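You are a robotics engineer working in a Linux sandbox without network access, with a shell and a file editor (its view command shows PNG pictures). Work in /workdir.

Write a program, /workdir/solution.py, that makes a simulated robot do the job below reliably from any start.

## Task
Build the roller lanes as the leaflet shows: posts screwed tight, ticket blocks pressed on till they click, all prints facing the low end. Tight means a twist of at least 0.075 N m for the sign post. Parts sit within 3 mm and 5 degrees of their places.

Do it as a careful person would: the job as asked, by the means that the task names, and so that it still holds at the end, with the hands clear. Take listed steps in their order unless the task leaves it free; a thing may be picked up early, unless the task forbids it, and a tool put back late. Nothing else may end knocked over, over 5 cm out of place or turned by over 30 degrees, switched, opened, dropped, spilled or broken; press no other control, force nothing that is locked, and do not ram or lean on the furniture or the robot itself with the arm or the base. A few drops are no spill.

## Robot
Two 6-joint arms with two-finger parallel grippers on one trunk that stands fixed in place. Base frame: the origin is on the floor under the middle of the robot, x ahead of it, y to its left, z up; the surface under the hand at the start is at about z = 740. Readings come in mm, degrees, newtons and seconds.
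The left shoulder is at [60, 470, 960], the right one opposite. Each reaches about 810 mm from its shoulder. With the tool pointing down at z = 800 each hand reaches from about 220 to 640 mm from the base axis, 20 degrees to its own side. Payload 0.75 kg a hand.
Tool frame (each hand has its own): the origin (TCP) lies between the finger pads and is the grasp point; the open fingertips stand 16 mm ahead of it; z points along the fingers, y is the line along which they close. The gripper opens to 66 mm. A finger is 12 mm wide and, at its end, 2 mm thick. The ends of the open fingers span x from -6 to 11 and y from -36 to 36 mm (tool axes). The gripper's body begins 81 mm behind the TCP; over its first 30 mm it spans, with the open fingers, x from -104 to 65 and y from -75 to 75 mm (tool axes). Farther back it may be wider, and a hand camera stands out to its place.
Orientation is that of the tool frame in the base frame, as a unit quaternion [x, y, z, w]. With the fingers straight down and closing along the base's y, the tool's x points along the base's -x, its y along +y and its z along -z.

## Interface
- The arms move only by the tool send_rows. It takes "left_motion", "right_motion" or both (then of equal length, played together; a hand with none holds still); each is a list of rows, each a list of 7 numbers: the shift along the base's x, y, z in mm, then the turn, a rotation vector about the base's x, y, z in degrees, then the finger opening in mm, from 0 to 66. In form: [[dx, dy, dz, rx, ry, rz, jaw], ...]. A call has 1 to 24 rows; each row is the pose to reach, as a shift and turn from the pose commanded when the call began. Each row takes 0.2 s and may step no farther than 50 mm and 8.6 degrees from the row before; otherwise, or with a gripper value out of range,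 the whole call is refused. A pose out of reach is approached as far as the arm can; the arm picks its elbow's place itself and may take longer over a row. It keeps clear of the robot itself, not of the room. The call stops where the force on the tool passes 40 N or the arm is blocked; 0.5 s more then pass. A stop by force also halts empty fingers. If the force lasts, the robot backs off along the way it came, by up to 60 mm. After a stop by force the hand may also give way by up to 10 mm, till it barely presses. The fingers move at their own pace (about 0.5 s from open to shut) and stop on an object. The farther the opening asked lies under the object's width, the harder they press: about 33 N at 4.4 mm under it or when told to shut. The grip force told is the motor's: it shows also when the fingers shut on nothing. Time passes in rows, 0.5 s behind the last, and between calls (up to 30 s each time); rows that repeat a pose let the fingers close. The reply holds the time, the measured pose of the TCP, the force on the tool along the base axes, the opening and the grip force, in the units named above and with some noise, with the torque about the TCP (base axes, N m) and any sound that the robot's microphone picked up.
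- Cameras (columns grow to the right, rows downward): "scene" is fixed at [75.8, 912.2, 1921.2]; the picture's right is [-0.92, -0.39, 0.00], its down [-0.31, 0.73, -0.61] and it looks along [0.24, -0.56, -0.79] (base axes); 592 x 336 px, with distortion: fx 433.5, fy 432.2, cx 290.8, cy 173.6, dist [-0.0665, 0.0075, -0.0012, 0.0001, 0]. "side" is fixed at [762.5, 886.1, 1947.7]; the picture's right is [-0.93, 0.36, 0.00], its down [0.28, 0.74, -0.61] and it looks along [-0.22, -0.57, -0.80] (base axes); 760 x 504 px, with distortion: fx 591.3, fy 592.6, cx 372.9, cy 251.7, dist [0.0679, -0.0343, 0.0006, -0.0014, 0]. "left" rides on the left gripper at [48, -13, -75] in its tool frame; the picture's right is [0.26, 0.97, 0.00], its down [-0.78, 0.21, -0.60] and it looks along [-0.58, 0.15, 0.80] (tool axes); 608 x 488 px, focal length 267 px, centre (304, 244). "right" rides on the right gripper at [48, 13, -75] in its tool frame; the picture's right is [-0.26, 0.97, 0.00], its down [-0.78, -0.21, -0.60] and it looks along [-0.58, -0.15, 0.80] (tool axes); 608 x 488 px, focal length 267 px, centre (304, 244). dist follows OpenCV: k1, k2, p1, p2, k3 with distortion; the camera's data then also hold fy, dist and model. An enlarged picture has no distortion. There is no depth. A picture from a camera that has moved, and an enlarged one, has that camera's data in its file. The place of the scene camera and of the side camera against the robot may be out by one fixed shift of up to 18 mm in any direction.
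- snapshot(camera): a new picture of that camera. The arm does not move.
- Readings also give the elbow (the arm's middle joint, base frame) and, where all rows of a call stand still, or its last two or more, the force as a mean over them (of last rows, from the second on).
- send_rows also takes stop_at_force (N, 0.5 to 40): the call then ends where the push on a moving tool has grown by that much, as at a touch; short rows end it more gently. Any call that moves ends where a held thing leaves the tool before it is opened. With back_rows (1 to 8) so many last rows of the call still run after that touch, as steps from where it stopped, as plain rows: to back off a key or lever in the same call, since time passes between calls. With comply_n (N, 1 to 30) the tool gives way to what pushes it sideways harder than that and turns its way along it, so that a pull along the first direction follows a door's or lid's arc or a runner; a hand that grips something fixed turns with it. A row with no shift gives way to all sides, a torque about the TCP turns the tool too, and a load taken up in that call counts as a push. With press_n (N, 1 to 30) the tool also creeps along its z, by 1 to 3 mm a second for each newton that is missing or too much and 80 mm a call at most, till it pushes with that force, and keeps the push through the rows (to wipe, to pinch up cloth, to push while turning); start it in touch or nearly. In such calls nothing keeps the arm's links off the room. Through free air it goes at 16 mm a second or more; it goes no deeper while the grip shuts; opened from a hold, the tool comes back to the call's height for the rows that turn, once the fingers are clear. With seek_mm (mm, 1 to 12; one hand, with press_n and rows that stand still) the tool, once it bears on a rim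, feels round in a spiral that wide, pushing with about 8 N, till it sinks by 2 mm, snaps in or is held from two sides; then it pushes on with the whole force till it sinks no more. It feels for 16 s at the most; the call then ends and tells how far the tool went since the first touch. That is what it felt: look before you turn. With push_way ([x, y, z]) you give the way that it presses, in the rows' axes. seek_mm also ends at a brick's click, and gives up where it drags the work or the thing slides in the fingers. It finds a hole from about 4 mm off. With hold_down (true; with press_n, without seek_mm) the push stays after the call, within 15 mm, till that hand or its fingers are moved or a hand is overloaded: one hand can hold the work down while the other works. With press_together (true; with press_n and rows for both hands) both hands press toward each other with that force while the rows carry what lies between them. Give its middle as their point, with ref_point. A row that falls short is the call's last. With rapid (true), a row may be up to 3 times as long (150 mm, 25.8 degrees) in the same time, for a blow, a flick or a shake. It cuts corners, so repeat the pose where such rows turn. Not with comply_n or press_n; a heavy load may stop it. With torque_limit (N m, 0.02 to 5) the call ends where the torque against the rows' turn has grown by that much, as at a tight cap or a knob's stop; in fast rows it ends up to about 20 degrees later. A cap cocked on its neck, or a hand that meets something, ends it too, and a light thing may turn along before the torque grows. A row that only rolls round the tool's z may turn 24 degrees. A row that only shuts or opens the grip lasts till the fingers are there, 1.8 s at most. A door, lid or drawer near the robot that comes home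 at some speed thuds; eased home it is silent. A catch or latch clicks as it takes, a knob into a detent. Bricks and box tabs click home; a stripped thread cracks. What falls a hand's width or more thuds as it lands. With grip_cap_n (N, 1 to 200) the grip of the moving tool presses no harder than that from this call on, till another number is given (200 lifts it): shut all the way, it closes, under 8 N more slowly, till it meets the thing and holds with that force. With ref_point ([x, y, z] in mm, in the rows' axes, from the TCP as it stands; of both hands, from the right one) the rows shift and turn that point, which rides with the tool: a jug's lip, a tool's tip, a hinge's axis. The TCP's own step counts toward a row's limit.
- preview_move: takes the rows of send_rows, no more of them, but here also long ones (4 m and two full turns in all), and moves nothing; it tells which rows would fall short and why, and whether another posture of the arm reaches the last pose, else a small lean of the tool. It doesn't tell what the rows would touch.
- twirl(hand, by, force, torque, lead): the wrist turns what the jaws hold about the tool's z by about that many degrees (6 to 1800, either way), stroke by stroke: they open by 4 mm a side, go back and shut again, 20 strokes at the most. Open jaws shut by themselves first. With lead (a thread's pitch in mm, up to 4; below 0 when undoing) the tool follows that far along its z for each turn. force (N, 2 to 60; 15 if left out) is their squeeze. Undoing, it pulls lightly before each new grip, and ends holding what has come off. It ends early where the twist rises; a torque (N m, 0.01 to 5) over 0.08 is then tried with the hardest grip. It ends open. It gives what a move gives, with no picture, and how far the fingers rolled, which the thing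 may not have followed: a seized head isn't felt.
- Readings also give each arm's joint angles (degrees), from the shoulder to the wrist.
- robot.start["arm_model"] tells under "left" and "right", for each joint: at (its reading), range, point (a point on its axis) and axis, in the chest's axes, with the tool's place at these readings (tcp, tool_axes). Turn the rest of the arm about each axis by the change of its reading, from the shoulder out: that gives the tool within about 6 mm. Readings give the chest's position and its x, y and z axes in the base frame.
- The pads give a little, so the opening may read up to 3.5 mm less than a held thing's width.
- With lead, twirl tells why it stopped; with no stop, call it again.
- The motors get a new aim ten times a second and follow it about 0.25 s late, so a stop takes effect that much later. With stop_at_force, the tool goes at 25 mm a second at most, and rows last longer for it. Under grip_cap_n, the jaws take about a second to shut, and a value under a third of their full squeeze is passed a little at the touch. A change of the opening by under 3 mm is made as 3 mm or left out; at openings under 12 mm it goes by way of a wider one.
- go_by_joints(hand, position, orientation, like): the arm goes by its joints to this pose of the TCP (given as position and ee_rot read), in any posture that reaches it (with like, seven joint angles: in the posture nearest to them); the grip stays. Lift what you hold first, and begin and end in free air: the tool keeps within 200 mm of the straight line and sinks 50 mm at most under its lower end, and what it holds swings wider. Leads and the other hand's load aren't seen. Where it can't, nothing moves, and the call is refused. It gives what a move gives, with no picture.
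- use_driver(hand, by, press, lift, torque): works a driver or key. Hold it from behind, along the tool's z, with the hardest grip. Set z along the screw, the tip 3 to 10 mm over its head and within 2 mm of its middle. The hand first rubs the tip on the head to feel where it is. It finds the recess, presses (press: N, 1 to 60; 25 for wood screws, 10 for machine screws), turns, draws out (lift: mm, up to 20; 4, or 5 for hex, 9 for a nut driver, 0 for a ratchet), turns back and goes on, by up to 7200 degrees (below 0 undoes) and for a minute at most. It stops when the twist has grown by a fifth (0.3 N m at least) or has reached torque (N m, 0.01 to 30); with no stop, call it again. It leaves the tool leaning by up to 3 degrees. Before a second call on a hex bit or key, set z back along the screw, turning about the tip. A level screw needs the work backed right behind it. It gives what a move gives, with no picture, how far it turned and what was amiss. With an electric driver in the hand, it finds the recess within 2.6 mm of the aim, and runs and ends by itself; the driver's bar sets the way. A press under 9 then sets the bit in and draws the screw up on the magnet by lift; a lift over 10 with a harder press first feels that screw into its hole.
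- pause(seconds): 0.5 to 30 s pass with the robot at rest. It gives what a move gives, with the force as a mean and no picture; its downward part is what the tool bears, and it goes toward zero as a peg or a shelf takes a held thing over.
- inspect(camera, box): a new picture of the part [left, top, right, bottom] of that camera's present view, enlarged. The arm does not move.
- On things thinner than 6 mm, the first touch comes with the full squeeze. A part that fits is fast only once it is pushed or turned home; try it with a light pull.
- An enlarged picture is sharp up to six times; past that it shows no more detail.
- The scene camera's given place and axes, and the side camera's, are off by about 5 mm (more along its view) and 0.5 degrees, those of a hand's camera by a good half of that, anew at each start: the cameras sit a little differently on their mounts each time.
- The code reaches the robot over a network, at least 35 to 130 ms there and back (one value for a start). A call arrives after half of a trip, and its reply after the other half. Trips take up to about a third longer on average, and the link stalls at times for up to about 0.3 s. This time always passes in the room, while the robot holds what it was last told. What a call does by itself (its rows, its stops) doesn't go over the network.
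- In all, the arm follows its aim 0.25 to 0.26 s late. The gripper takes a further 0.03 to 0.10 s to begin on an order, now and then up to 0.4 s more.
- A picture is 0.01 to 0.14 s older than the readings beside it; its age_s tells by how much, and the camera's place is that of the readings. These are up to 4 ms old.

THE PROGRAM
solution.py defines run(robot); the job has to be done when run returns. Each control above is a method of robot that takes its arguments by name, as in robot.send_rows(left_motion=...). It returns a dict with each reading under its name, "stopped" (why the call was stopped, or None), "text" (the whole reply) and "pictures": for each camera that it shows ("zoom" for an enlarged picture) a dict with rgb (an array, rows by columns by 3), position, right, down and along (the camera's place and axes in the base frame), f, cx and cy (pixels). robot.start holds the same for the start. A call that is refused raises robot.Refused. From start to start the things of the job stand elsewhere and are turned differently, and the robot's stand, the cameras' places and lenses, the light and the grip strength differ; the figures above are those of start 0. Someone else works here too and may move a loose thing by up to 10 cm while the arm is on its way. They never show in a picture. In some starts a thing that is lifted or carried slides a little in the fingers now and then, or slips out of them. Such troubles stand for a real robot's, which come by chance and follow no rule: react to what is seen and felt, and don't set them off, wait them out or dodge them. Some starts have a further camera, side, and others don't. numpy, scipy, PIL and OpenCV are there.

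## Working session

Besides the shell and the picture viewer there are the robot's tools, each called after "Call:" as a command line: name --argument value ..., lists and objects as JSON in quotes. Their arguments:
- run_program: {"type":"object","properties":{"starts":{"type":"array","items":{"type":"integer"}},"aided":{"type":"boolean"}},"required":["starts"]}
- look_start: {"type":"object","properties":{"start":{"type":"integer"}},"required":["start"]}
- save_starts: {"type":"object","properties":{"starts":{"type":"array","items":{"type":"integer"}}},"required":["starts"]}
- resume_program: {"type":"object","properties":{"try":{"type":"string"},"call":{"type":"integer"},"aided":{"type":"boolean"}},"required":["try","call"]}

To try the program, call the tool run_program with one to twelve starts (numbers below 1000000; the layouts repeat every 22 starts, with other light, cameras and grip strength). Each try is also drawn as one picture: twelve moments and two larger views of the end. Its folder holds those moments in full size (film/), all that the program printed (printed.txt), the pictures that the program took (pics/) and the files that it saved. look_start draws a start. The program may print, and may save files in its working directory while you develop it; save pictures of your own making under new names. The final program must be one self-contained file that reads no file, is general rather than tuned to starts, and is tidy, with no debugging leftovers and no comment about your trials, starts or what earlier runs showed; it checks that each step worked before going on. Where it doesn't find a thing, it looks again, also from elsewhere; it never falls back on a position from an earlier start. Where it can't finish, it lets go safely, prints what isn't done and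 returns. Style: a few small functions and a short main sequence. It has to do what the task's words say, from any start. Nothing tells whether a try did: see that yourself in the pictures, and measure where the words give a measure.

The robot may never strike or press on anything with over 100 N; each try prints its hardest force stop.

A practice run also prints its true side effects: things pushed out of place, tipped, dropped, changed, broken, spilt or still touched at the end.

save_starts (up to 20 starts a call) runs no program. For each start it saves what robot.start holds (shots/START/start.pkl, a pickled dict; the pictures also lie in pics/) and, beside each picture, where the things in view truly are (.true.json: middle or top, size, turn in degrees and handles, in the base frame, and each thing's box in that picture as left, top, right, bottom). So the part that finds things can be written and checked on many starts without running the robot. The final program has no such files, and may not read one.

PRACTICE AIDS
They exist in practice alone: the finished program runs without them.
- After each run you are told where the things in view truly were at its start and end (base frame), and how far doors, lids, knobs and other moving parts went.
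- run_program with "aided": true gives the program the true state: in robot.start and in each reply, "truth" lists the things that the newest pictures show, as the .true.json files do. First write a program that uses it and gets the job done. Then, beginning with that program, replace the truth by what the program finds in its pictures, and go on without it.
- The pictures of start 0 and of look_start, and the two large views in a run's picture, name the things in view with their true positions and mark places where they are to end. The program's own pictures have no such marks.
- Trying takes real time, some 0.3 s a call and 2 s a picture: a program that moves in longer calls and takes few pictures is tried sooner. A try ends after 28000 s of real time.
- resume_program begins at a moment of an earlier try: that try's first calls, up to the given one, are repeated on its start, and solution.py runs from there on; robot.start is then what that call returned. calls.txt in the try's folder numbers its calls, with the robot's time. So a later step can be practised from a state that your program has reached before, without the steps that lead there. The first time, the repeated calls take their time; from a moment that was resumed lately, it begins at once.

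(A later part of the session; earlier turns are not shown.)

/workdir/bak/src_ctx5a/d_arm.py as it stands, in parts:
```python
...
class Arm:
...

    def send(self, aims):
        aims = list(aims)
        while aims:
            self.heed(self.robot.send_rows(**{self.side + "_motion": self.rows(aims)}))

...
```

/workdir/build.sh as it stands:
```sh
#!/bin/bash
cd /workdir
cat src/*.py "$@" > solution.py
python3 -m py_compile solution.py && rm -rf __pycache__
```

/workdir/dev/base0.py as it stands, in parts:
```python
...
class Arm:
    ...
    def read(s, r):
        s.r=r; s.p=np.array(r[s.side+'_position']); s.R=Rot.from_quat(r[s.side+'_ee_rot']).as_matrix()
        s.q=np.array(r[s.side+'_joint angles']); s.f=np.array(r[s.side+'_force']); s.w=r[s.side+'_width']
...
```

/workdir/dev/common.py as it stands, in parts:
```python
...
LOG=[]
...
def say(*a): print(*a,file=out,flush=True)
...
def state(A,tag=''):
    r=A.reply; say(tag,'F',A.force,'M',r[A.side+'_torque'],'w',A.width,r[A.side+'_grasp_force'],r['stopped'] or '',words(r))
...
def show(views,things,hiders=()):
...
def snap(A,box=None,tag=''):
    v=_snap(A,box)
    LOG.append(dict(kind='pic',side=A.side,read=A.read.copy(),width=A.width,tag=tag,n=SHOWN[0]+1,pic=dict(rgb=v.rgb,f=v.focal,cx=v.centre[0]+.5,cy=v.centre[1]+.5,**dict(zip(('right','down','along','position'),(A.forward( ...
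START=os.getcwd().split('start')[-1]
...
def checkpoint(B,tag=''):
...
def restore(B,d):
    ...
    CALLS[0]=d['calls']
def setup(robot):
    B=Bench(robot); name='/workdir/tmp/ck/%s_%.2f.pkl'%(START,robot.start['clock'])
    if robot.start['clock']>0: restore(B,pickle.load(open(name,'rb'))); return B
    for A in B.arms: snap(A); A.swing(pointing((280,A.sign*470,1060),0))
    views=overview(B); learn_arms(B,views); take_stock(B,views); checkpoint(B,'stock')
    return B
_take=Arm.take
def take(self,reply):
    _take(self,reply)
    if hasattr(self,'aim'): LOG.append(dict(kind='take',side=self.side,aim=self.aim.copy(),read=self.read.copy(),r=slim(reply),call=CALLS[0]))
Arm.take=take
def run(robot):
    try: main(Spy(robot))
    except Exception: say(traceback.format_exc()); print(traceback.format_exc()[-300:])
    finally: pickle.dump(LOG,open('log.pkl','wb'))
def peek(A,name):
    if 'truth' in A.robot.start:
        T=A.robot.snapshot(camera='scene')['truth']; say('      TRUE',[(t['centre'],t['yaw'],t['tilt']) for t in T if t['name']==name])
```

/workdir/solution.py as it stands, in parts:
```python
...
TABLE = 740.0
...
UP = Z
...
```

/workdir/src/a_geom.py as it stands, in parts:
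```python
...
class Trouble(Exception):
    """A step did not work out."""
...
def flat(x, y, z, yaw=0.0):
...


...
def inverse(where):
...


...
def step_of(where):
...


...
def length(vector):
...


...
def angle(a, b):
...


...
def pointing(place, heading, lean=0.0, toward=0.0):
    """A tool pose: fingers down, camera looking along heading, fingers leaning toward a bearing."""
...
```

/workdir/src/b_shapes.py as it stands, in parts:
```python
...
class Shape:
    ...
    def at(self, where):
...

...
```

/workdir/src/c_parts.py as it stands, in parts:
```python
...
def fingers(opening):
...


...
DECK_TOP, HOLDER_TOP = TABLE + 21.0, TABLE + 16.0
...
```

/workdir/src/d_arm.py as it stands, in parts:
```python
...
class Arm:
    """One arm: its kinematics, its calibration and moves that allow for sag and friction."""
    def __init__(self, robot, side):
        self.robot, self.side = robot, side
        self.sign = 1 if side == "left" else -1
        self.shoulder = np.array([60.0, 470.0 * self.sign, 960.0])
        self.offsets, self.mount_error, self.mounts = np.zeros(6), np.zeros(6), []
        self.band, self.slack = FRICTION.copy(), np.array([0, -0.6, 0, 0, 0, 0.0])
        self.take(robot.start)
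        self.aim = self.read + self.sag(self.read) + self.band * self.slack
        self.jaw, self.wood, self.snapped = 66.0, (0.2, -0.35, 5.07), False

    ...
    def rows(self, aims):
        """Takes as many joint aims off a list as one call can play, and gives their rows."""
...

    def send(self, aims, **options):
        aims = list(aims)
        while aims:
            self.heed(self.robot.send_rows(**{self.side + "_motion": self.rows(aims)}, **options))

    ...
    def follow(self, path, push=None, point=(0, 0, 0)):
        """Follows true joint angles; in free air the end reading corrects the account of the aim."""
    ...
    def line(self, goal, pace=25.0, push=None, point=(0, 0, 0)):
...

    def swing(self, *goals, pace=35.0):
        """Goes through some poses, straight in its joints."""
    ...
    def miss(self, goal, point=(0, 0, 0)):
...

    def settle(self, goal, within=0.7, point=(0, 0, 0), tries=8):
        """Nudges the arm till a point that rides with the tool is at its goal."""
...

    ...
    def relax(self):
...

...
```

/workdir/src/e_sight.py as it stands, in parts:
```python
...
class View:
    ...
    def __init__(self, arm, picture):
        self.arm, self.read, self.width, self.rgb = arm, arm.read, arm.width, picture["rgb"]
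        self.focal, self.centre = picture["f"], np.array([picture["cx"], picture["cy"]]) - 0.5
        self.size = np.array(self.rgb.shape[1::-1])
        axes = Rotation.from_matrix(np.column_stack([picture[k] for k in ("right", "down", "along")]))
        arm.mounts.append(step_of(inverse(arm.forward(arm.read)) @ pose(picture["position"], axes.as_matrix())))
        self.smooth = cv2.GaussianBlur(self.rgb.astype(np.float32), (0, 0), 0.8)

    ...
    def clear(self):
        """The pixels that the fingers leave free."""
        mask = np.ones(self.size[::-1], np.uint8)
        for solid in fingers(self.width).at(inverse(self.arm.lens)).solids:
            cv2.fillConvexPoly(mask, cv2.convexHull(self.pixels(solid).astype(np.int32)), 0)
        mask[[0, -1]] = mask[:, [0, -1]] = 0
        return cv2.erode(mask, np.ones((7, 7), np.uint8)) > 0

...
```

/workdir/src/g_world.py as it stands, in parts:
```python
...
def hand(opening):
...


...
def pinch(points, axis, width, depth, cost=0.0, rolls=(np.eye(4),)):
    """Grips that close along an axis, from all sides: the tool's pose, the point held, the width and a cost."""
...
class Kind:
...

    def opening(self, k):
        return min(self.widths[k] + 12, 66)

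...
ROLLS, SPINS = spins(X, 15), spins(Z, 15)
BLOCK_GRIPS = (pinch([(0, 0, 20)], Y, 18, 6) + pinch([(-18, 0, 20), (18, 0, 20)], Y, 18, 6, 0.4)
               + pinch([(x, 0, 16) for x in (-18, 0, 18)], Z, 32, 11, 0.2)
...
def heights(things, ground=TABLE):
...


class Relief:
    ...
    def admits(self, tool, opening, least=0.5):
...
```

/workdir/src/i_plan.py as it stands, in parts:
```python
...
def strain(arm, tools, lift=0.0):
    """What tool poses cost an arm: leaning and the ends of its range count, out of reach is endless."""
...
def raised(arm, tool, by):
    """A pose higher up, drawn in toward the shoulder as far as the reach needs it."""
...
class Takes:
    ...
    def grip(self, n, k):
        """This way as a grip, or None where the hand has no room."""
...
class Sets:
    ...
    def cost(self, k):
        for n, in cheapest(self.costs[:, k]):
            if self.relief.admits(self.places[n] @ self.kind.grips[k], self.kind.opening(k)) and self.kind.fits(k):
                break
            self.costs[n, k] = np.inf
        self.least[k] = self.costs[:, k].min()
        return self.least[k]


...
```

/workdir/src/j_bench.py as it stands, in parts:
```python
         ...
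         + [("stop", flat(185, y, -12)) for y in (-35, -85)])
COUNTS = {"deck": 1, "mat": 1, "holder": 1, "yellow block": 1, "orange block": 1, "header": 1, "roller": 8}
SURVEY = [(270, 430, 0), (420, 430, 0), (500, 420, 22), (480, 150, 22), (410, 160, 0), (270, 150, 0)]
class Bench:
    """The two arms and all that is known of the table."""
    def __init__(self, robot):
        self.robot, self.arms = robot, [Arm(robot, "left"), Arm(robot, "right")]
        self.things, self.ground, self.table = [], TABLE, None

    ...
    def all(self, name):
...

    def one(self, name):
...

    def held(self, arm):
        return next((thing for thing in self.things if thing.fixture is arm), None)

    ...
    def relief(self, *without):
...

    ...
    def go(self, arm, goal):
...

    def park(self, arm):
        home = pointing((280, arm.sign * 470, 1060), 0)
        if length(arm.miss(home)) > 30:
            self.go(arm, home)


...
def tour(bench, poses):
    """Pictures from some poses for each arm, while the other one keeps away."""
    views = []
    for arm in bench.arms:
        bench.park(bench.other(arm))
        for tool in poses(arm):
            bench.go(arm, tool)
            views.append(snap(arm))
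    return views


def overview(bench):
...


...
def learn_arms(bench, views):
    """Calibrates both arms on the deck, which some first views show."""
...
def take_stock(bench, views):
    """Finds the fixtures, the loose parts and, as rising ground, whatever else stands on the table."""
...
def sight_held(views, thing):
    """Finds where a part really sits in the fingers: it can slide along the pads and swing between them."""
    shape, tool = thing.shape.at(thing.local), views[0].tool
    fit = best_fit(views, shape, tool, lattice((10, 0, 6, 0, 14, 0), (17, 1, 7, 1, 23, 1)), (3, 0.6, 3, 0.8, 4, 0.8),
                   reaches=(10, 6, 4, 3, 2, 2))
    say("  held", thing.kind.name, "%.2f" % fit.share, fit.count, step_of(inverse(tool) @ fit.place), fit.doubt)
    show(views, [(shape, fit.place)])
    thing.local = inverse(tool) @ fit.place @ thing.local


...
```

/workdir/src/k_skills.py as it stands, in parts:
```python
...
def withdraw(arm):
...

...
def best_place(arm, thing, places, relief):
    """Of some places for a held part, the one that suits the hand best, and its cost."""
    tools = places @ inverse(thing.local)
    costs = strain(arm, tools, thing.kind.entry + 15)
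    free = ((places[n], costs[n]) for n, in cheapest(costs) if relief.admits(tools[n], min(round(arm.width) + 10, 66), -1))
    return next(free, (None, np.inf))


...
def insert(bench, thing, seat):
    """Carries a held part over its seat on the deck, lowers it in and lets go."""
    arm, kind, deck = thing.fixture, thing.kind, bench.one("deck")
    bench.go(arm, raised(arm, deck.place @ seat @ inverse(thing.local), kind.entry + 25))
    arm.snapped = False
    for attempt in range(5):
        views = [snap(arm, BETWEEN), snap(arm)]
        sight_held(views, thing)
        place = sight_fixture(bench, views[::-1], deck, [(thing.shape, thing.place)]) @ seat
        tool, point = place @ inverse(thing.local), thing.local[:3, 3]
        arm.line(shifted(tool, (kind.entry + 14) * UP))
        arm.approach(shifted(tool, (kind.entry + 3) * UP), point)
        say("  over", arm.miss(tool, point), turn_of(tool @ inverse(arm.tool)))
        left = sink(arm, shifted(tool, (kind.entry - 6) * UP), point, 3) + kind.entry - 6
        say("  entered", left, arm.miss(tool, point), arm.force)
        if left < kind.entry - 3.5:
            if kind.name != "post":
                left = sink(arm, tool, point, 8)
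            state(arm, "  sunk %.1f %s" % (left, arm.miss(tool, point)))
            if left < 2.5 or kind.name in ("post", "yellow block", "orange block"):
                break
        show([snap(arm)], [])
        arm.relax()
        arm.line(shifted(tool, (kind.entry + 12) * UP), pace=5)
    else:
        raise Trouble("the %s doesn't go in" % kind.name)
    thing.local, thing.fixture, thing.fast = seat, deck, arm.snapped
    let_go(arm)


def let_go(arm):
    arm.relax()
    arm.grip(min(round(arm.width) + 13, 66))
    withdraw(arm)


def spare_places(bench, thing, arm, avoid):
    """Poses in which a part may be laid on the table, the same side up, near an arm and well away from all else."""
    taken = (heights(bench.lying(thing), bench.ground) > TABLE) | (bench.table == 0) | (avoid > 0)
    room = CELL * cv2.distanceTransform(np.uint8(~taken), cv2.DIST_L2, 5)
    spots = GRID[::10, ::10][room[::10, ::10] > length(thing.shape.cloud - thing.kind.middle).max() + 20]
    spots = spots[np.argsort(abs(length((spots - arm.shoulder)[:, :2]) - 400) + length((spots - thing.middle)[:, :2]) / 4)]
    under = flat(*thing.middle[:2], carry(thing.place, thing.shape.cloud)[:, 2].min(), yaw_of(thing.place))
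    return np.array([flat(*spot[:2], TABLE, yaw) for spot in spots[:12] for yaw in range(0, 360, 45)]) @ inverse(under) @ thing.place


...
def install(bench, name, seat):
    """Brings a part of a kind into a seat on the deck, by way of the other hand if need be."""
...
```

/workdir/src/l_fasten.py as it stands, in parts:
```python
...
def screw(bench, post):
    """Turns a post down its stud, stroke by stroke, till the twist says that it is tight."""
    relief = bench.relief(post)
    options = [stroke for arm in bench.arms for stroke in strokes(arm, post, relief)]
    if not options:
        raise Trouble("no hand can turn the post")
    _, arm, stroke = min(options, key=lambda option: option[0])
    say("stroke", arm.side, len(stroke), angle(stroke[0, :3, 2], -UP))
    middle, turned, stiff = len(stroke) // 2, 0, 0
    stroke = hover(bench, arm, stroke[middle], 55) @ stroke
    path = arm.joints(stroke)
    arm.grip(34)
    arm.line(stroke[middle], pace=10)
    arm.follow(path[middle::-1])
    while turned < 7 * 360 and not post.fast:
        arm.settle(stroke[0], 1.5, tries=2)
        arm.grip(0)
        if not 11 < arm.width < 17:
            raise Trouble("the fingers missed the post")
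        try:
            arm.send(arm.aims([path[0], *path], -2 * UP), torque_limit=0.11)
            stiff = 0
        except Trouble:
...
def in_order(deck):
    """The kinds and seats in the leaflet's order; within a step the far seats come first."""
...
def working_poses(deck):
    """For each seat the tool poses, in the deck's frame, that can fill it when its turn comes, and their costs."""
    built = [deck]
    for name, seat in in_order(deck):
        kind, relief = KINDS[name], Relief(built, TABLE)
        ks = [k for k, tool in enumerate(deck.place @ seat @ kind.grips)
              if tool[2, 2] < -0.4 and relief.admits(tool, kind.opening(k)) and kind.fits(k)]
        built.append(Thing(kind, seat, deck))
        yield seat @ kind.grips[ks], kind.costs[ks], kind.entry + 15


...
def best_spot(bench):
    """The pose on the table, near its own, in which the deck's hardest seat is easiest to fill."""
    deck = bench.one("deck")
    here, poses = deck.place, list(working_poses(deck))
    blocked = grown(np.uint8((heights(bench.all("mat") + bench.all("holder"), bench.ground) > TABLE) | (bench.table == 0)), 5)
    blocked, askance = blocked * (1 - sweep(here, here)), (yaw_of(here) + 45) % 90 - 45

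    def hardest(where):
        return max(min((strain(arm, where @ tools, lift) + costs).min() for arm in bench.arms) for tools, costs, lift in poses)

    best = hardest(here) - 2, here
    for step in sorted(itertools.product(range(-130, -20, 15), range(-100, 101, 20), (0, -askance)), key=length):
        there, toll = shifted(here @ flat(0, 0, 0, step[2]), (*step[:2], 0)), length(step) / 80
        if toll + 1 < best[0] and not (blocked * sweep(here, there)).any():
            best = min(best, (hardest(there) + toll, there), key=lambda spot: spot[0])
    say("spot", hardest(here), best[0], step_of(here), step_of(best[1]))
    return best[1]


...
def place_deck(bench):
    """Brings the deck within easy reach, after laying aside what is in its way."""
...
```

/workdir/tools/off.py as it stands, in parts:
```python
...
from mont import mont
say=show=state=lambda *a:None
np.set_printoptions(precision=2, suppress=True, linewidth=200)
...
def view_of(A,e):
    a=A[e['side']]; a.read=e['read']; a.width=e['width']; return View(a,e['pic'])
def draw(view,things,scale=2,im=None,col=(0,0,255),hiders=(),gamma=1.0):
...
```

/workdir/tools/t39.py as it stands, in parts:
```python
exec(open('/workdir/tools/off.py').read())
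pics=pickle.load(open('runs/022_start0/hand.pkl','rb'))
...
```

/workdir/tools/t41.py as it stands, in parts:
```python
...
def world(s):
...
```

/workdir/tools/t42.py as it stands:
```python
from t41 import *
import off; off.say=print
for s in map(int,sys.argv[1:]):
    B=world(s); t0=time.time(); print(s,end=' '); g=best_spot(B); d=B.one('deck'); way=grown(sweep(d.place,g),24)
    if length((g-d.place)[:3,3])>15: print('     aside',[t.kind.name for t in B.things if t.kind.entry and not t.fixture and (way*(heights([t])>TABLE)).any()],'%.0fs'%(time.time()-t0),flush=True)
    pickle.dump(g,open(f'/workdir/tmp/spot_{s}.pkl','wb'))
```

```bash
cd /workdir/tools; cat > t43.py <<'EOF'
from t41 import *
ims=[]
for s in (5,18):
    B=world(s); d=B.one('deck'); P=list(working_poses(d)); names=[n for n,_ in in_order(d)]
    H=heights(B.things,B.ground); im=np.uint8(np.clip((H-740)*3+60*B.table,0,255)); ims.append(im.T[::-1,::-1][80:,100:750])
    print(s,[(n[:3],len(p[0])) for n,p in zip(names,P)])
    if s==5:
      for t in P[13][0]: print(step_of(inverse(flat(-48,-127,0))@t).round(0),round(angle(t[:3,2],-UP)),end=';')
      print()
    for cx in (390,405,420,440):
        row=[]
        for cy in (-200,-150,-100,-50,0,50,100,150,200):
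            c=[min((strain(a,flat(cx,cy,DECK_TOP,90)@t,l)+k).min() for a in B.arms) for t,k,l in P]; w=int(np.argmax(c)); row.append('%s %.1f'%(names[w][:3],c[w]))
        print(cx,row)
cv2.imwrite('/workdir/tmp/m.png',np.hstack(ims))
EOF
python3 t43.py
```

```text
5 [('pos', 805), ('pos', 643), ('rai', 56), ('rai', 56), ('rai', 57), ('rol', 126), ('rol', 126), ('rol', 118), ('rol', 116), ('rol', 72), ('rol', 96), ('rol', 12), ('rol', 13), ('yel', 47), ('ora', 49), ('sto', 42), ('sto', 38), ('hea', 98)]
[  0.   0.  26.   0. 160.   0.] 20;[  1.   0.  26.   0. 170.   0.] 10;[  2.   0.  26.   0. 180.   0.] 0;[   4.    0.   25.   -0. -170.   -0.] 10;[   4.    0.   25.   -0. -160.   -0.] 20;[  -0.    0.   26. -177.    0.   31.] 20;[  -1.    0.   26. -179.    0.   16.] 10;[  -2.    0.   26. -180.    0.    0.] 0;[ -4.   0.  25. 179.  -0.  16.] 10;[ -4.   0.  25. 177.  -0.  31.] 20;[-16.   0.  26.   0. 180.   0.] 0;[ -14.    0.   25.   -0. -170.   -0.] 10;[ -14.    0.   25.   -0. -160.   -0.] 20;[ -18.    0.   26. -177.    0.   31.] 20;[ -19.    0.   26. -179.    0.   16.] 10;[ -20.    0.   26. -180.    0.    0.] 0;[ 18.   0.  26.   0. 160.   0.] 20;[ 19.   0.  26.   0. 170.   0.] 10;[ 20.   0.  26.   0. 180.   0.] 0;[  16.    0.   26. -180.    0.    0.] 0;[ 14.   0.  25. 179.  -0.  16.] 10;[ 14.   0.  25. 177.  -0.  31.] 20;[ 13.   0.  24. 174.  -0.  47.] 30;[  0.  -6.  27. 127. 127.  -0.] 0;[   0.   -7.   26. -122. -122.  -11.] 10;[   0.   -9.   25. -116. -116.  -21.] 20;[   0.  -11.   24. -110. -110.  -30.] 30;[   0.  -12.   23. -104. -104.  -38.] 40;[  0. -13.  21. -98. -98. -45.] 50;[  0. -11.  24. -91.  91.  52.] 60;[  0. -10.  25. -98.  98.  45.] 50;[   0.   -8.   26. -104.  104.   38.] 40;[   0.   -6.   27. -110.  110.   30.] 30;[   0.   -4.   27. -116.  116.   21.] 20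;[   0.   -2.   27. -122.  122.   11.] 10;[   0.   -0.   27. -127.  127.    0.] 0;[   0.   -1.   26. -122. -122.  -11.] 10;[   0.   -3.   25. -116. -116.  -21.] 20;[   0.   -5.   24. -110. -110.  -30.] 30;[   0.   -6.   23. -104. -104.  -38.] 40;[  0.  -7.  21. -98. -98. -45.] 50;[  0.  -5.  24. -91.  91.  52.] 60;[  0.  -4.  25. -98.  98.  45.] 50;[   0.   -2.   26. -104.  104.   38.] 40;[   0.   -0.   27. -110.  110.   30.] 30;[   0.    2.   27. -116.  116.   21.] 20;[   0.    4.   27. -122.  122.   11.] 10;
390 ['rol 1.1', 'rol 1.1', 'rol 1.1', 'ora inf', 'rol 1.1', 'yel inf', 'rol 1.1', 'rol 1.1', 'rol 1.0']
405 ['rol 1.1', 'rol 1.1', 'ora 1.3', 'ora inf', 'ora 1.6', 'yel inf', 'yel 1.3', 'rol 1.1', 'rol 1.0']
420 ['rol 1.0', 'rol 1.1', 'ora inf', 'ora inf', 'yel inf', 'yel inf', 'yel inf', 'rol 1.1', 'rol 1.1']
440 ['rol 1.0', 'ora 1.5', 'ora inf', 'ora inf', 'yel inf', 'yel inf', 'yel inf', 'yel 1.5', 'rol 1.0']
18 [('pos', 805), ('pos', 644), ('rai', 57), ('rai', 56), ('rai', 56), ('rol', 126), ('rol', 128), ('rol', 116), ('rol', 116), ('rol', 95), ('rol', 84), ('rol', 12), ('rol', 15), ('yel', 47), ('ora', 47), ('sto', 44), ('sto', 37), ('hea', 98)]
390 ['rol 1.0', 'rol 1.1', 'rol 1.1', 'ora inf', 'rol 1.1', 'yel inf', 'rol 1.1', 'rol 1.1', 'rol 1.1']
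405 ['rol 1.0', 'rol 1.1', 'ora 1.3', 'ora inf', 'ora 1.6', 'yel inf', 'yel 1.3', 'rol 1.1', 'rol 1.1']
420 ['rol 1.1', 'rol 1.1', 'ora inf', 'ora inf', 'yel inf', 'yel inf', 'yel inf', 'rol 1.1', 'rol 1.0']
440 ['rol 1.0', 'ora 1.5', 'ora inf', 'ora inf', 'yel inf', 'yel inf', 'yel inf', 'yel 1.5', 'rol 1.0']
```

View /workdir/tmp/m.png

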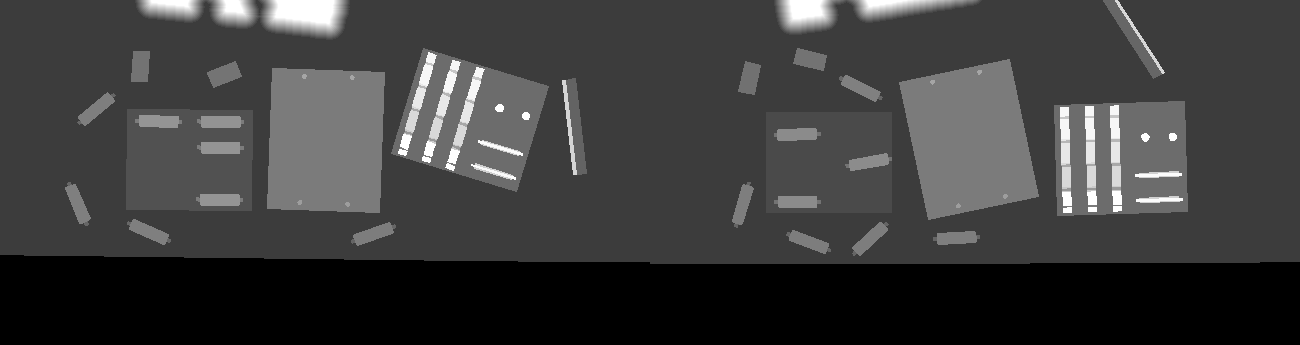

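```bash
cd /workdir && cat > tools/ed.py <<'EOF'
def sub(p,a,b):
    p='/workdir/'+p; s=open(p).read(); assert s.count(a)>=1,(p,a); open(p,'w').write(s.replace(a,b,1))
def cut(p,a,b,new=''):
    p='/workdir/'+p; s=open(p).read(); i=s.index(a); j=s.index(b,i) if b else len(s); open(p,'w').write(s[:i]+new+s[j:])
EOF
cd tools && python3 - <<'EOF'
from ed import *
sub('src/g_world.py','pinch([(0, 0, 20)], Y, 18, 6) + pinch([(-18, 0, 20), (18, 0, 20)], Y, 18, 6, 0.4)','pinch([(0, 0, 21)], Y, 18, 6) + pinch([(x, 0, 24) for x in (-18, -9, 0, 9, 18)], Y, 18, 8, 0.4)')
sub('src/g_world.py','''    def opening(self, k):
        return min(self.widths[k] + 12, 66)''','''    def opening(self, k, play=12):
        return min(self.widths[k] + play, 66)''')
sub('src/i_plan.py','self.kind.grips[k], self.kind.opening(k))','self.kind.grips[k], self.kind.opening(k, 7))')
sub('src/l_fasten.py','relief.admits(tool, kind.opening(k))','relief.admits(tool, kind.opening(k, 7))')
sub('src/l_fasten.py','range(-130, -20, 15), range(-100, 101, 20)','range(-130, -20, 6), range(-96, 97, 12)')
sub('src/k_skills.py','min(round(arm.width) + 10, 66), -1)','min(round(arm.width) + 7, 66), -1.5)')
cut('src/k_skills.py','def let_go','def spare_places','''def let_go(arm, relief):
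    openings = [min(round(arm.width) + play, 66) for play in (14, 11, 8)]
    arm.relax()
    arm.grip(next((opening for opening in openings if relief.admits(arm.tool, opening, -1)), openings[-1]))
    withdraw(arm)


''')
sub('src/k_skills.py','''arm.snapped
    let_go(arm)''','''arm.snapped
    let_go(arm, bench.relief(thing))''')
sub('src/k_skills.py','''None
    let_go(arm)''','''None
    let_go(arm, relief)''')
EOF
python3 t42.py $(seq 0 19) | cut -c1-170
```

```text
0 spot inf 1.626329388180187 [497.3   62.85 761.     0.     0.     3.17] [463.3   62.85 761.     0.     0.     3.17]
     aside ['roller', 'roller'] 1s
1 spot 0.9242419964881126 -1.0757580035118874 [ 423.66 -150.4   761.      0.      0.     91.46] [ 423.66 -150.4   761.      0.      0.     91.46]
2 spot inf 2.4008389834765236 [526.39 -11.85 761.     0.     0.   -89.93] [414.39 -35.85 761.     0.     0.   -89.93]
     aside [] 3s
3 spot inf 2.423055517711081 [526.49   8.68 761.    -0.    -0.   -94.69] [426.49 -27.32 761.    -0.    -0.   -94.69]
     aside [] 3s
4 spot 0.9073385936197165 -1.0926614063802835 [405.24  77.54 761.     0.     0.   -88.47] [405.24  77.54 761.     0.     0.   -88.47]
5 spot inf 3.6561938733624157 [507.95  -3.1  761.     0.     0.    88.07] [419.95   8.9  761.     0.     0.    88.07]
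     aside ['roller'] 2s
6 spot 2.5280408621118937 0.5280408621118937 [460.66 -17.56 761.     0.     0.   -85.18] [460.66 -17.56 761.     0.     0.   -85.18]
7 spot 1.0488529852806086 -0.9511470147193914 [419.85 -55.92 761.     0.     0.   -88.6 ] [419.85 -55.92 761.     0.     0.   -88.6 ]
8 spot 5.2355793360262535 2.0132758534212973 [497.15 -23.17 761.     0.     0.   -88.02] [433.15 -59.17 761.    -0.    -0.   -90.  ]
     aside [] 2s
9 spot 1.3538523165148628 -0.6461476834851372 [435.6   49.13 761.     0.     0.   -89.33] [435.6   49.13 761.     0.     0.   -89.33]
10 spot 4.888426429914809 2.1124761450427325 [526.02  39.58 761.     0.     0.   -86.64] [456.02  87.58 761.     0.     0.   -86.64]
     aside ['roller', 'roller'] 3s
11 spot inf 1.8727939028755816 [517.98 103.6  761.     0.     0.    -1.12] [453.98 103.6  761.     0.     0.    -1.12]
     aside ['roller', 'roller'] 1s
12 spot inf 2.6638692878482093 [577.49  43.71 761.     0.     0.   -80.92] [471.49  79.71 761.     0.     0.   -80.92]
     aside ['yellow block', 'roller'] 3s
13 spot 1.0020147667766235 -0.9979852332233765 [419.38 -59.44 761.    -0.    -0.   -97.62] [419.38 -59.44 761.    -0.    -0.   -97.62]
14 spot 1.9474430497573403 -0.05255695024265972 [467.25  -4.65 761.    -0.    -0.   -96.59] [467.25  -4.65 761.    -0.    -0.   -96.59]
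15 spot 3.5443764314460386 1.5443764314460386 [512.63 -63.13 761.    -0.    -0.   -91.35] [512.63 -63.13 761.    -0.    -0.   -91.35]
16 spot inf 2.4371987472421783 [530.77 -19.41 761.     0.     0.   -83.04] [424.77  16.59 761.     0.     0.   -83.04]
     aside ['orange block', 'roller'] 3s
17 spot 0.9135162628698894 -1.0864837371301106 [447.61 114.75 761.    -0.    -0.   -93.04] [447.61 114.75 761.    -0.    -0.   -93.04]
18 spot inf 3.0324658486933536 [510.33  10.86 761.     0.     0.   101.82] [410.33  -1.14 761.     0.     0.    90.  ]
     aside ['roller'] 2s
19 spot 2.3414841389363725 0.3414841389363725 [ 492.68 -127.11  761.      0.      0.    -86.44] [ 492.68 -127.11  761.      0.      0.    -86.44]
```

```bash
cd /workdir && cat > src/m_main.py <<'EOF'


# ---------------------------------------------------------------- the job

FASTENINGS = {"post": screw, "yellow block": press_home, "orange block": press_home}


def stand_back(bench):
    """Frees both hands from whatever they were doing; a part that is still held stays in the hand."""
    for arm in bench.arms:
        arm.relax()
        load = bench.held(arm)
        if load and arm.width < 1.2:
            bench.things.remove(load)
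        if bench.held(arm):
            arm.line(raised(arm, arm.tool, 40), pace=6)
        elif length(arm.miss(arm.home)) > 30:
            arm.grip(min(arm.width + 12, 66) if arm.jaw == 0 else arm.jaw)
            withdraw(arm)
    for arm in bench.arms:
        bench.park(arm)


def look_over(bench):
    """Finds out anew where everything is; the first time the arms are calibrated as well."""
    if bench.things:
        stand_back(bench)
    else:
        for arm in bench.arms:
            arm.swing(arm.home)
    views = overview(bench)
    if not bench.things:
        learn_arms(bench, views)
    take_stock(bench, views)
    checkpoint(bench, "stock")


def undone(bench):
    """The steps of the leaflet that are still open."""
    for name, seat in in_order(bench.one("deck")):
        thing = bench.seated(name, seat)
        if not thing or (name in FASTENINGS and not thing.fast):
            yield name, seat, thing


def build(bench):
    if not bench.one("deck").fast:
        place_deck(bench)
        checkpoint(bench, "deck")
    while step := next(undone(bench), None):
        name, seat, thing = step
        if thing:
            FASTENINGS[name](bench, thing)
        else:
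            install(bench, name, seat)
        if thing and not thing.fast:
            raise Trouble("the %s isn't fast" % name)
        bench.troubles = 0
        checkpoint(bench, name)
    for arm in bench.arms:
        bench.park(arm)


def run(robot):
    bench = Bench(robot)
    while bench.troubles < 5:
        try:
            look_over(bench)
            return build(bench)
        except (Trouble, robot.Refused) as trouble:
            print("trouble:", trouble)
            bench.troubles += 1
EOF
cd tools && python3 - <<'EOF'
from ed import *
sub('src/d_arm.py','''        self.offsets, self.mount_error''','''        self.home = pointing((280, 470 * self.sign, 1060), 0)
        self.offsets, self.mount_error''')
sub('src/j_bench.py','''        home = pointing((280, arm.sign * 470, 1060), 0)
        if length(arm.miss(home)) > 30:
            self.go(arm, home)''','''        if length(arm.miss(arm.home)) > 30:
            self.go(arm, arm.home)''')
sub('src/j_bench.py','self.things, self.ground, self.table = [], TABLE, None','self.things, self.ground, self.table, self.troubles = [], TABLE, None, 0')
sub('src/j_bench.py','''    def held(self, arm):''','''    def seated(self, name, seat):
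        return next((thing for thing in self.all(name) if thing.fixture is self.one("deck")
                     and length((thing.local - seat)[:3, 3]) < 1), None)

    def held(self, arm):''')
sub('src/j_bench.py','"header": 1, "roller": 8}','"header": 1, "roller": 8,\n          "rail": 3, "post": 2, "stop": 2}')
sub('src/j_bench.py','''            bench.go(arm, tool)
            views.append(snap(arm))''','''            bench.go(arm, tool)
            views.append(snap(arm))
            if load := bench.held(arm):
                views[-1].blind += load.shape.at(load.local)''')
sub('src/e_sight.py','''        self.smooth = cv2''','''        self.blind = fingers(self.width)
        self.smooth = cv2''')
sub('src/e_sight.py','for solid in fingers(self.width).at(inverse(self.arm.lens)).solids:','for solid in self.blind.at(inverse(self.arm.lens)).solids:')
sub('src/e_sight.py','"""The pixels that the fingers leave free."""','"""The pixels that the fingers, and what they hold, leave free."""')
sub('src/j_bench.py','''    shape, tool = thing.shape.at(thing.local), views[0].tool
''','''    shape, tool = thing.shape.at(thing.local), views[0].tool
    if views[0].width < 1.2:
        raise Trouble("the %s has slipped out" % thing.kind.name)
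''')
cut('dev/common.py','def setup(robot):','_take=Arm.take','''def setup(robot):
    B=Bench(robot); name='/workdir/tmp/ck/%s_%.2f.pkl'%(START,robot.start['clock'])
    if robot.start['clock']>0: restore(B,pickle.load(open(name,'rb'))); return B
    look_over(B); return B
def main(robot):
    B=Bench(robot); fresh=robot.start['clock']>0
    if fresh: restore(B,pickle.load(open('/workdir/tmp/ck/%s_%.2f.pkl'%(START,robot.start['clock']),'rb')))
    total=0
    while B.troubles<3 and total<8:
        try:
            if not fresh: look_over(B)
            fresh=False; build(B); say('DONE troubles',total); print('DONE',total); return
        except (Trouble,robot.Refused) as t:
            say('TROUBLE',t,[(f.name,f.lineno) for f in traceback.extract_tb(t.__traceback__)][1:]); B.troubles+=1; total+=1; fresh=False
            for A in B.arms: show([snap(A)],[])
    say('GAVE UP'); print('GAVE UP')
''')
sub('dev/common.py','''    finally: pickle.dump(LOG,open('log.pkl','wb'))''','''    finally: pickle.dump(LOG,open('log.pkl','wb'))''')
sub('dev/common.py',"pic=dict(rgb=v.rgb,","pic=dict(rgb=cv2.imencode('.jpg',v.rgb,[1,97])[1],")
sub('tools/off.py',"a=A[e['side']]; a.read","if e['pic']['rgb'].ndim<3: e['pic']['rgb']=cv2.imdecode(e['pic']['rgb'],1)\n    a=A[e['side']]; a.read")
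sub('tools/off.py',"say=show=state=lambda","say=show=state=checkpoint=peek=lambda")
sub('src/m_main.py','''        for arm in bench.arms:
            arm.swing(arm.home)''','''        for arm in bench.arms:
            snap(arm)
            arm.swing(arm.home)''')
EOF
cd .. && ./build.sh dev/common.py && du -sh runs && df -h . | tail -1
```

```text
1.6G	runs
/dev/vda        252G  3.2G   78G   4% /
```

Call:
run_program --starts '[13]' --aided true

```text
start 13: the program ran to its end; ended at 1272 s after 700 calls; force stops 0; side effects: none; picture: runs/027_start13/film.png
truly, at the start (base frame, mm): lane deck middle [423.0, -63.0, 756.0], turned -98.0 degrees; side rail middle [430.0, -260.0, 778.0], turned -94.0 degrees; side rail middle [427.0, -310.0, 778.0], turned -94.0 degrees; side rail middle [424.0, -360.0, 778.0], turned -94.0 degrees; roller middle [331.0, 391.0, 754.0], turned 119.0 degrees; roller middle [421.0, 185.0, 757.0], turned 93.0 degrees; roller middle [539.0, 151.0, 751.0], turned -102.0 degrees; roller middle [498.0, 302.0, 757.0], turned -90.0 degrees; roller middle [364.0, 142.0, 757.0], turned -88.0 degrees; roller middle [477.0, 436.0, 751.0], turned 6.0 degrees; roller middle [616.0, 132.0, 751.0], turned 54.0 degrees; roller middle [465.0, 134.0, 757.0], turned -92.0 degrees; front stop middle [334.0, -439.0, 774.0], turned -94.0 degrees; front stop middle [384.0, -442.0, 774.0], turned -94.0 degrees; header sign middle [680.0, -157.0, 765.0], turned -121.0 degrees; sign post middle [460.0, -422.0, 815.0], turned -94.0 degrees
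truly, at the end (base frame, mm): lane deck middle [421.0, -66.0, 756.0], turned -99.0 degrees; side rail middle [430.0, -260.0, 778.0], turned -94.0 degrees; side rail middle [427.0, -310.0, 778.0], turned -94.0 degrees; side rail middle [424.0, -360.0, 778.0], turned -94.0 degrees; roller middle [331.0, 391.0, 754.0], turned 119.0 degrees; roller middle [421.0, 185.0, 757.0], turned 93.0 degrees; roller middle [539.0, 151.0, 751.0], turned -102.0 degrees; roller middle [498.0, 302.0, 757.0], turned -90.0 degrees; roller middle [364.0, 142.0, 757.0], turned -88.0 degrees; roller middle [477.0, 436.0, 751.0], turned 6.0 degrees; roller middle [616.0, 132.0, 751.0], turned 54.0 degrees; roller middle [465.0, 134.0, 757.0], turned -92.0 degrees; front stop middle [334.0, -439.0, 774.0], turned -94.0 degrees; front stop middle [384.0, -442.0, 774.0], turned -94.0 degrees; header sign middle [680.0, -157.0, 765.0], turned -121.0 degrees; sign post middle [553.0, -37.0, 821.0], turned -60.0 degrees
GAVE UP
```

```bash
cd /workdir && grep -v "^    \[s\|locate\|stopped in row" runs/027_start13/out.txt | cut -c1-220 | head -90
```

```text
  flip 4065 4525 [0.88 0.84 0.88 0.88 0.8  0.85 0.73 0.79 0.84 0.85 0.85 0.85 0.85 0.86 0.82 0.8  0.82 0.83 0.84 0.85]
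  calibrated [2.58 4.46 3.83 1.47 3.16 4.61 2.3  2.82 4.07 3.   3.44 1.55 2.27 2.64 3.53 1.64 2.12 2.92 2.48 1.97]
  flip 4531 4056 [0.97 0.97 0.99 0.93 0.95 0.97 0.81 0.9  0.92 0.94 0.96 0.99 0.94 0.98 0.9  0.91 0.99 0.92 0.97 0.96]
  calibrated [2.52 4.36 3.74 1.45 3.2  4.52 2.34 2.73 3.93 3.04 3.46 1.58 2.28 2.63 3.5  1.6  2.14 2.95 2.49 2.01]
== call 73 clock 121.9 real 100 stock
spot 1.0186987410983466 -0.9813012589016534 [420.61 -60.47 761.    -0.    -0.   -97.8 ] [420.61 -60.47 761.    -0.    -0.   -97.8 ]
== call 73 clock 121.9 real 100 deck
plan post [ 457.49 -419.72  815.5 ] 1.7 right [0 0] [ -0.81  -0.22  76.45 -19.6  148.89   5.25]
  fixture holder 0.90 427 [-0.61  0.96  0.33  0.12 -0.12  0.01] [0.09 0.14 0.24 0.05 0.07 0.05]
  at grip [0.37 0.41 0.94]
  shut F [-1.  -0.1  4.7] M [-0.08, 0.03, -0.08] w 13.5 33.0  
  lifted F [ 1.3  0.3 -4.7] M [0.0, -0.07, 0.07] w 13.5 33.1  
insert right 1.0
  held post 0.96 193 [-0.68 -0.17  0.44 -0.36  0.16  0.13] [0.25 0.09 0.27 0.4  0.27 0.69]
  fixture deck 1.00 112 [-0.87 -0.4  -0.33  0.13  0.34 -0.09] [0.39 0.54 1.1  0.32 0.34 0.19]
  over [ -0.33   0.07 -15.23] [-0.07  0.05  0.18]
  entered 4.970553006895784 [-0.45 -0.71 -4.97] [-6.6 -7.   7. ]
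  sunk 5.0 [-0.45 -0.71 -4.97] F [-6.6 -7.   7. ] M [0.12, -0.09, 0.01] w 13.7 32.9  
== call 99 clock 166.0 real 134 post
stroke right 11 29.999999999999993
  fixture deck 0.77 82 [-0.69 -0.06  0.12 -0.14  0.06 -0.12] [0.68 0.51 0.66 0.18 0.12 0.27]
  stroke 80 [ 2.43 -0.98 -1.06] F [-12.  -14.7   1. ] M [0.13, -0.04, 0.0] w 13.7 33.2  
      TRUE [([554.0, -34.0, 824.0], -59.0, 0)]
  stroke 160 [-1.82  0.48  0.03] F [ -9.6 -13.1   3.5] M [0.08, -0.14, 0.06] w 13.3 32.7  
      TRUE [([554.0, -34.0, 824.0], -139.0, 0)]
  stroke 240 [-1.16  0.34  1.52] F [-10.5 -13.6   3.2] M [0.26, -0.06, 0.09] w 13.7 32.5  
      TRUE [([554.0, -34.0, 824.0], 140.0, 0)]
  stroke 320 [-0.52  0.27 -0.55] F [-11.  -15.6   3.6] M [0.23, 0.03, 0.11] w 13.7 33.0  
      TRUE [([554.0, -34.0, 824.0], 61.0, 0)]
      TRUE [([554.0, -34.0, 823.0], -11.0, 0)]
  stroke 472 [-0.81  0.3   0.56] F [ -9.1 -12.4   2.9] M [0.23, 0.03, 0.13] w 13.7 32.6  
      TRUE [([554.0, -34.0, 823.0], -93.0, 0)]
  stroke 552 [-0.28  0.5   0.42] F [-10.9 -13.9   4.4] M [0.19, 0.02, 0.07] w 13.7 33.2  
      TRUE [([554.0, -34.0, 823.0], -173.0, 0)]
  stroke 632 [-0.91  0.49  0.27] F [ -6.5 -11.    3.8] M [0.17, 0.07, 0.05] w 13.7 33.4  
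      TRUE [([554.0, -34.0, 822.0], 105.0, 0)]
  stroke 712 [-1.31  0.41  0.53] F [ -9.3 -12.7   3.2] M [0.31, -0.06, 0.06] w 13.7 33.3  
      TRUE [([554.0, -34.0, 822.0], 25.0, 0)]
  stroke 792 [-1.06  0.49 -0.85] F [ -9.6 -13.1   4.7] M [0.23, 0.02, 0.05] w 13.5 32.3  
      TRUE [([554.0, -34.0, 822.0], -55.0, 0)]
  stroke 872 [-0.75  0.44  0.51] F [ -9.7 -13.    3.9] M [0.19, -0.03, 0.09] w 13.7 33.4  
      TRUE [([554.0, -34.0, 822.0], -135.0, 0)]
  stroke 952 [-1.29  0.51 -0.38] F [-10.4 -13.7   5.4] M [0.07, -0.07, 0.05] w 13.5 32.9  
      TRUE [([554.0, -34.0, 821.0], 143.0, 0)]
  stroke 1032 [-1.21  0.75  1.03] F [ -8.  -12.9   2.9] M [0.24, -0.04, 0.08] w 13.7 32.8  
      TRUE [([554.0, -34.0, 821.0], 64.0, 0)]
  stroke 1112 [-1.05  0.48  0.17] F [-10.7 -14.3   4.7] M [0.02, 0.02, 0.12] w 13.5 32.7  
      TRUE [([554.0, -34.0, 821.0], -17.0, 0)]
  stroke 1192 [-0.86  0.54  0.3 ] F [-10.2 -13.6   3.2] M [0.16, -0.06, 0.25] w 13.7 33.2  
      TRUE [([554.0, -34.0, 821.0], -59.0, 0)]
  stroke 1272 [-1.06  0.44  0.42] F [ -9.6 -13.9   3.3] M [0.18, -0.04, 0.24] w 13.7 33.2  
      TRUE [([554.0, -34.0, 821.0], -59.0, 0)]
  stroke 1352 [-1.86  0.29  1.4 ] F [-10.1 -15.6   3. ] M [0.13, 0.0, 0.21] w 13.7 33.5  
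      TRUE [([554.0, -34.0, 821.0], -59.0, 0)]
  stroke 1432 [-1.48  0.52  1.29] F [-10.7 -14.    3.5] M [0.19, -0.08, 0.2] w 13.7 33.4  
      TRUE [([554.0, -34.0, 821.0], -59.0, 0)]
  stroke 1512 [-1.43  0.58  1.64] F [-10.1 -14.2   4. ] M [0.12, -0.03, 0.2] w 13.7 32.5  
      TRUE [([554.0, -34.0, 821.0], -59.0, 0)]
  stroke 1592 [-0.57  0.33 -1.73] F [-12.  -15.1   0.6] M [0.23, 0.0, 0.19] w 13.7 33.0  
      TRUE [([554.0, -34.0, 821.0], -59.0, 0)]
  stroke 1672 [0.42 0.64 0.68] F [-10.6 -12.9   3.3] M [0.12, -0.03, 0.25] w 13.7 33.4  
      TRUE [([554.0, -34.0, 821.0], -59.0, 0)]
  stroke 1752 [-1.29  0.85  0.06] F [ -8.3 -12.8   3.4] M [0.23, -0.02, 0.19] w 13.7 33.0  
      TRUE [([554.0, -34.0, 821.0], -59.0, 0)]
  stroke 1832 [-0.69  0.69  1.32] F [ -9.9 -14.    4.2] M [0.19, -0.06, 0.2] w 13.7 33.3  
      TRUE [([554.0, -34.0, 821.0], -59.0, 0)]
  stroke 1912 [-0.21  0.58  1.22] F [ -9.7 -13.4   3.7] M [0.2, -0.02, 0.2] w 13.7 32.9  
      TRUE [([554.0, -34.0, 821.0], -59.0, 0)]
  stroke 1992 [-0.26  0.47  1.21] F [-10.6 -14.1   2.9] M [0.12, -0.05, 0.21] w 13.7 33.5  
      TRUE [([554.0, -34.0, 821.0], -59.0, 0)]
  stroke 2072 [-0.37  0.69  0.91] F [ -9.4 -14.3   3.1] M [0.14, -0.05, 0.21] w 13.7 33.2  
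      TRUE [([554.0, -34.0, 821.0], -59.0, 0)]
  stroke 2152 [-1.76  0.55  0.34] F [-10.3 -14.4   3.9] M [0.07, 0.01, 0.21] w 13.7 32.2  
      TRUE [([554.0, -34.0, 821.0], -59.0, 0)]
  stroke 2232 [0.22 0.7  1.65] F [ -9.9 -13.2   2. ] M [0.18, -0.05, 0.24] w 13.7 33.2  
      TRUE [([554.0, -34.0, 821.0], -59.0, 0)]
  stroke 2312 [-1.97  0.75  0.6 ] F [-10.1 -14.9   3.7] M [0.14, -0.05, 0.22] w 13.7 32.8  
      TRUE [([554.0, -34.0, 821.0], -59.0, 0)]
  stroke 2392 [-1.55  0.58  1.37] F [-10.7 -14.6   3.6] M [0.13, 0.02, 0.2] w 13.7 33.0  
      TRUE [([554.0, -34.0, 821.0], -59.0, 0)]
  stroke 2472 [-1.37  0.74  0.83] F [-10.8 -15.    2.9] M [0.13, -0.05, 0.21] w 13.7 33.1  
      TRUE [([554.0, -34.0, 821.0], -59.0, 0)]
  stroke 2552 [-1.47  0.77  0.53] F [ -9.9 -14.6   2.8] M [0.16, -0.02, 0.2] w 13.7 32.8  
      TRUE [([554.0, -34.0, 821.0], -59.0, 0)]
TROUBLE the post isn't fast [('build', 1710)]
== call 309 clock 545.1 real 445 stock
stroke right 11 29.999999999999993
  fixture deck 0.92 108 [-0.64 -0.5   1.28 -0.22 -0.14  0.08] [0.63 0.43 0.46 0.15 0.11 0.25]
  stroke 80 [-0.35  0.22  0.66] F [ -9.1 -14.1   4.1] M [0.13, -0.04, 0.19] w 13.7 33.9  
      TRUE [([554.0, -34.0, 821.0], -59.0, 0)]
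```

```bash
cd /workdir/tools && python3 - <<'EOF'
from ed import *
cut('src/l_fasten.py','    while turned < 7 * 360','    withdraw(arm)\n\n\n# ---','''    for count in range(int(6 * 45 / (len(path) - 1))):
        arm.settle(stroke[0], 1.5, tries=1)
        arm.grip(0)
        if not 11 < arm.width < 17:
            raise Trouble("the fingers missed the post")
        arm.follow([path[0], *path], push=-2 * UP)
        twists.append(arm.reply[arm.side + "_torque"][2])
        state(arm, "  stroke %d %s" % (8 * len(twists) * (len(path) - 1), arm.miss(stroke[-1])))
        arm.grip(34)
        if count * (len(path) - 1) > 3.3 * 45 and np.median(twists[-3:]) > np.median(twists[:-3]) + 0.075:
            break
        arm.follow(path[::-1])
    post.fast = True
''')
sub('src/l_fasten.py','middle, turned, stiff = len(stroke) // 2, 0, 0','middle, twists = len(stroke) // 2, []')
sub('src/d_arm.py','def send(self, aims, **options):','def send(self, aims):')
sub('src/d_arm.py','self.rows(aims)}, **options))','self.rows(aims)}))')
EOF
cd .. && ./build.sh dev/common.py
```

```text
(no output)
```

Call:
resume_program --try "runs/027_start13" --call 99

```text
start 13: the program ran to its end; ended at 2205 s after 1122 calls; force stops 0; side effects: lanes stop is still touched; picture: runs/028_start13/film.png
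truly, at the start (base frame, mm): lane deck middle [423.0, -63.0, 756.0], turned -98.0 degrees; side rail middle [430.0, -260.0, 778.0], turned -94.0 degrees; side rail middle [427.0, -310.0, 778.0], turned -94.0 degrees; side rail middle [424.0, -360.0, 778.0], turned -94.0 degrees; roller middle [331.0, 391.0, 754.0], turned 119.0 degrees; roller middle [421.0, 185.0, 757.0], turned 93.0 degrees; roller middle [539.0, 151.0, 751.0], turned -102.0 degrees; roller middle [498.0, 302.0, 757.0], turned -90.0 degrees; roller middle [364.0, 142.0, 757.0], turned -88.0 degrees; roller middle [477.0, 436.0, 751.0], turned 6.0 degrees; roller middle [616.0, 132.0, 751.0], turned 54.0 degrees; roller middle [465.0, 134.0, 757.0], turned -92.0 degrees; front stop middle [334.0, -439.0, 774.0], turned -94.0 degrees; front stop middle [384.0, -442.0, 774.0], turned -94.0 degrees; header sign middle [680.0, -157.0, 765.0], turned -121.0 degrees; sign post middle [460.0, -422.0, 815.0], turned -94.0 degrees
truly, at the end (base frame, mm): lane deck middle [419.0, -71.0, 756.0], turned -100.0 degrees; side rail middle [438.0, 27.0, 784.0], turned -100.0 degrees; side rail middle [419.0, -73.0, 784.0], turned -100.0 degrees; side rail middle [402.0, -166.0, 784.0], turned -100.0 degrees; roller middle [446.0, -126.0, 790.0], turned -100.0 degrees; roller middle [464.0, -27.0, 791.0], turned -101.0 degrees; roller middle [369.0, -12.0, 781.0], turned -101.0 degrees; roller middle [492.0, -135.0, 795.0], turned -100.0 degrees; roller middle [417.0, -19.0, 786.0], turned 79.0 degrees; roller middle [398.0, -118.0, 785.0], turned 80.0 degrees; roller middle [351.0, -109.0, 780.0], turned -100.0 degrees; roller middle [511.0, -35.0, 791.0], turned -101.0 degrees; front stop middle [333.0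, -440.0, 774.0], turned -94.0 degrees; front stop middle [272.0, -9.0, 979.0], turned -23.0 degrees; header sign middle [680.0, -157.0, 765.0], turned -121.0 degrees; sign post middle [552.0, -46.0, 821.0], turned 5.0 degrees
GAVE UP
```

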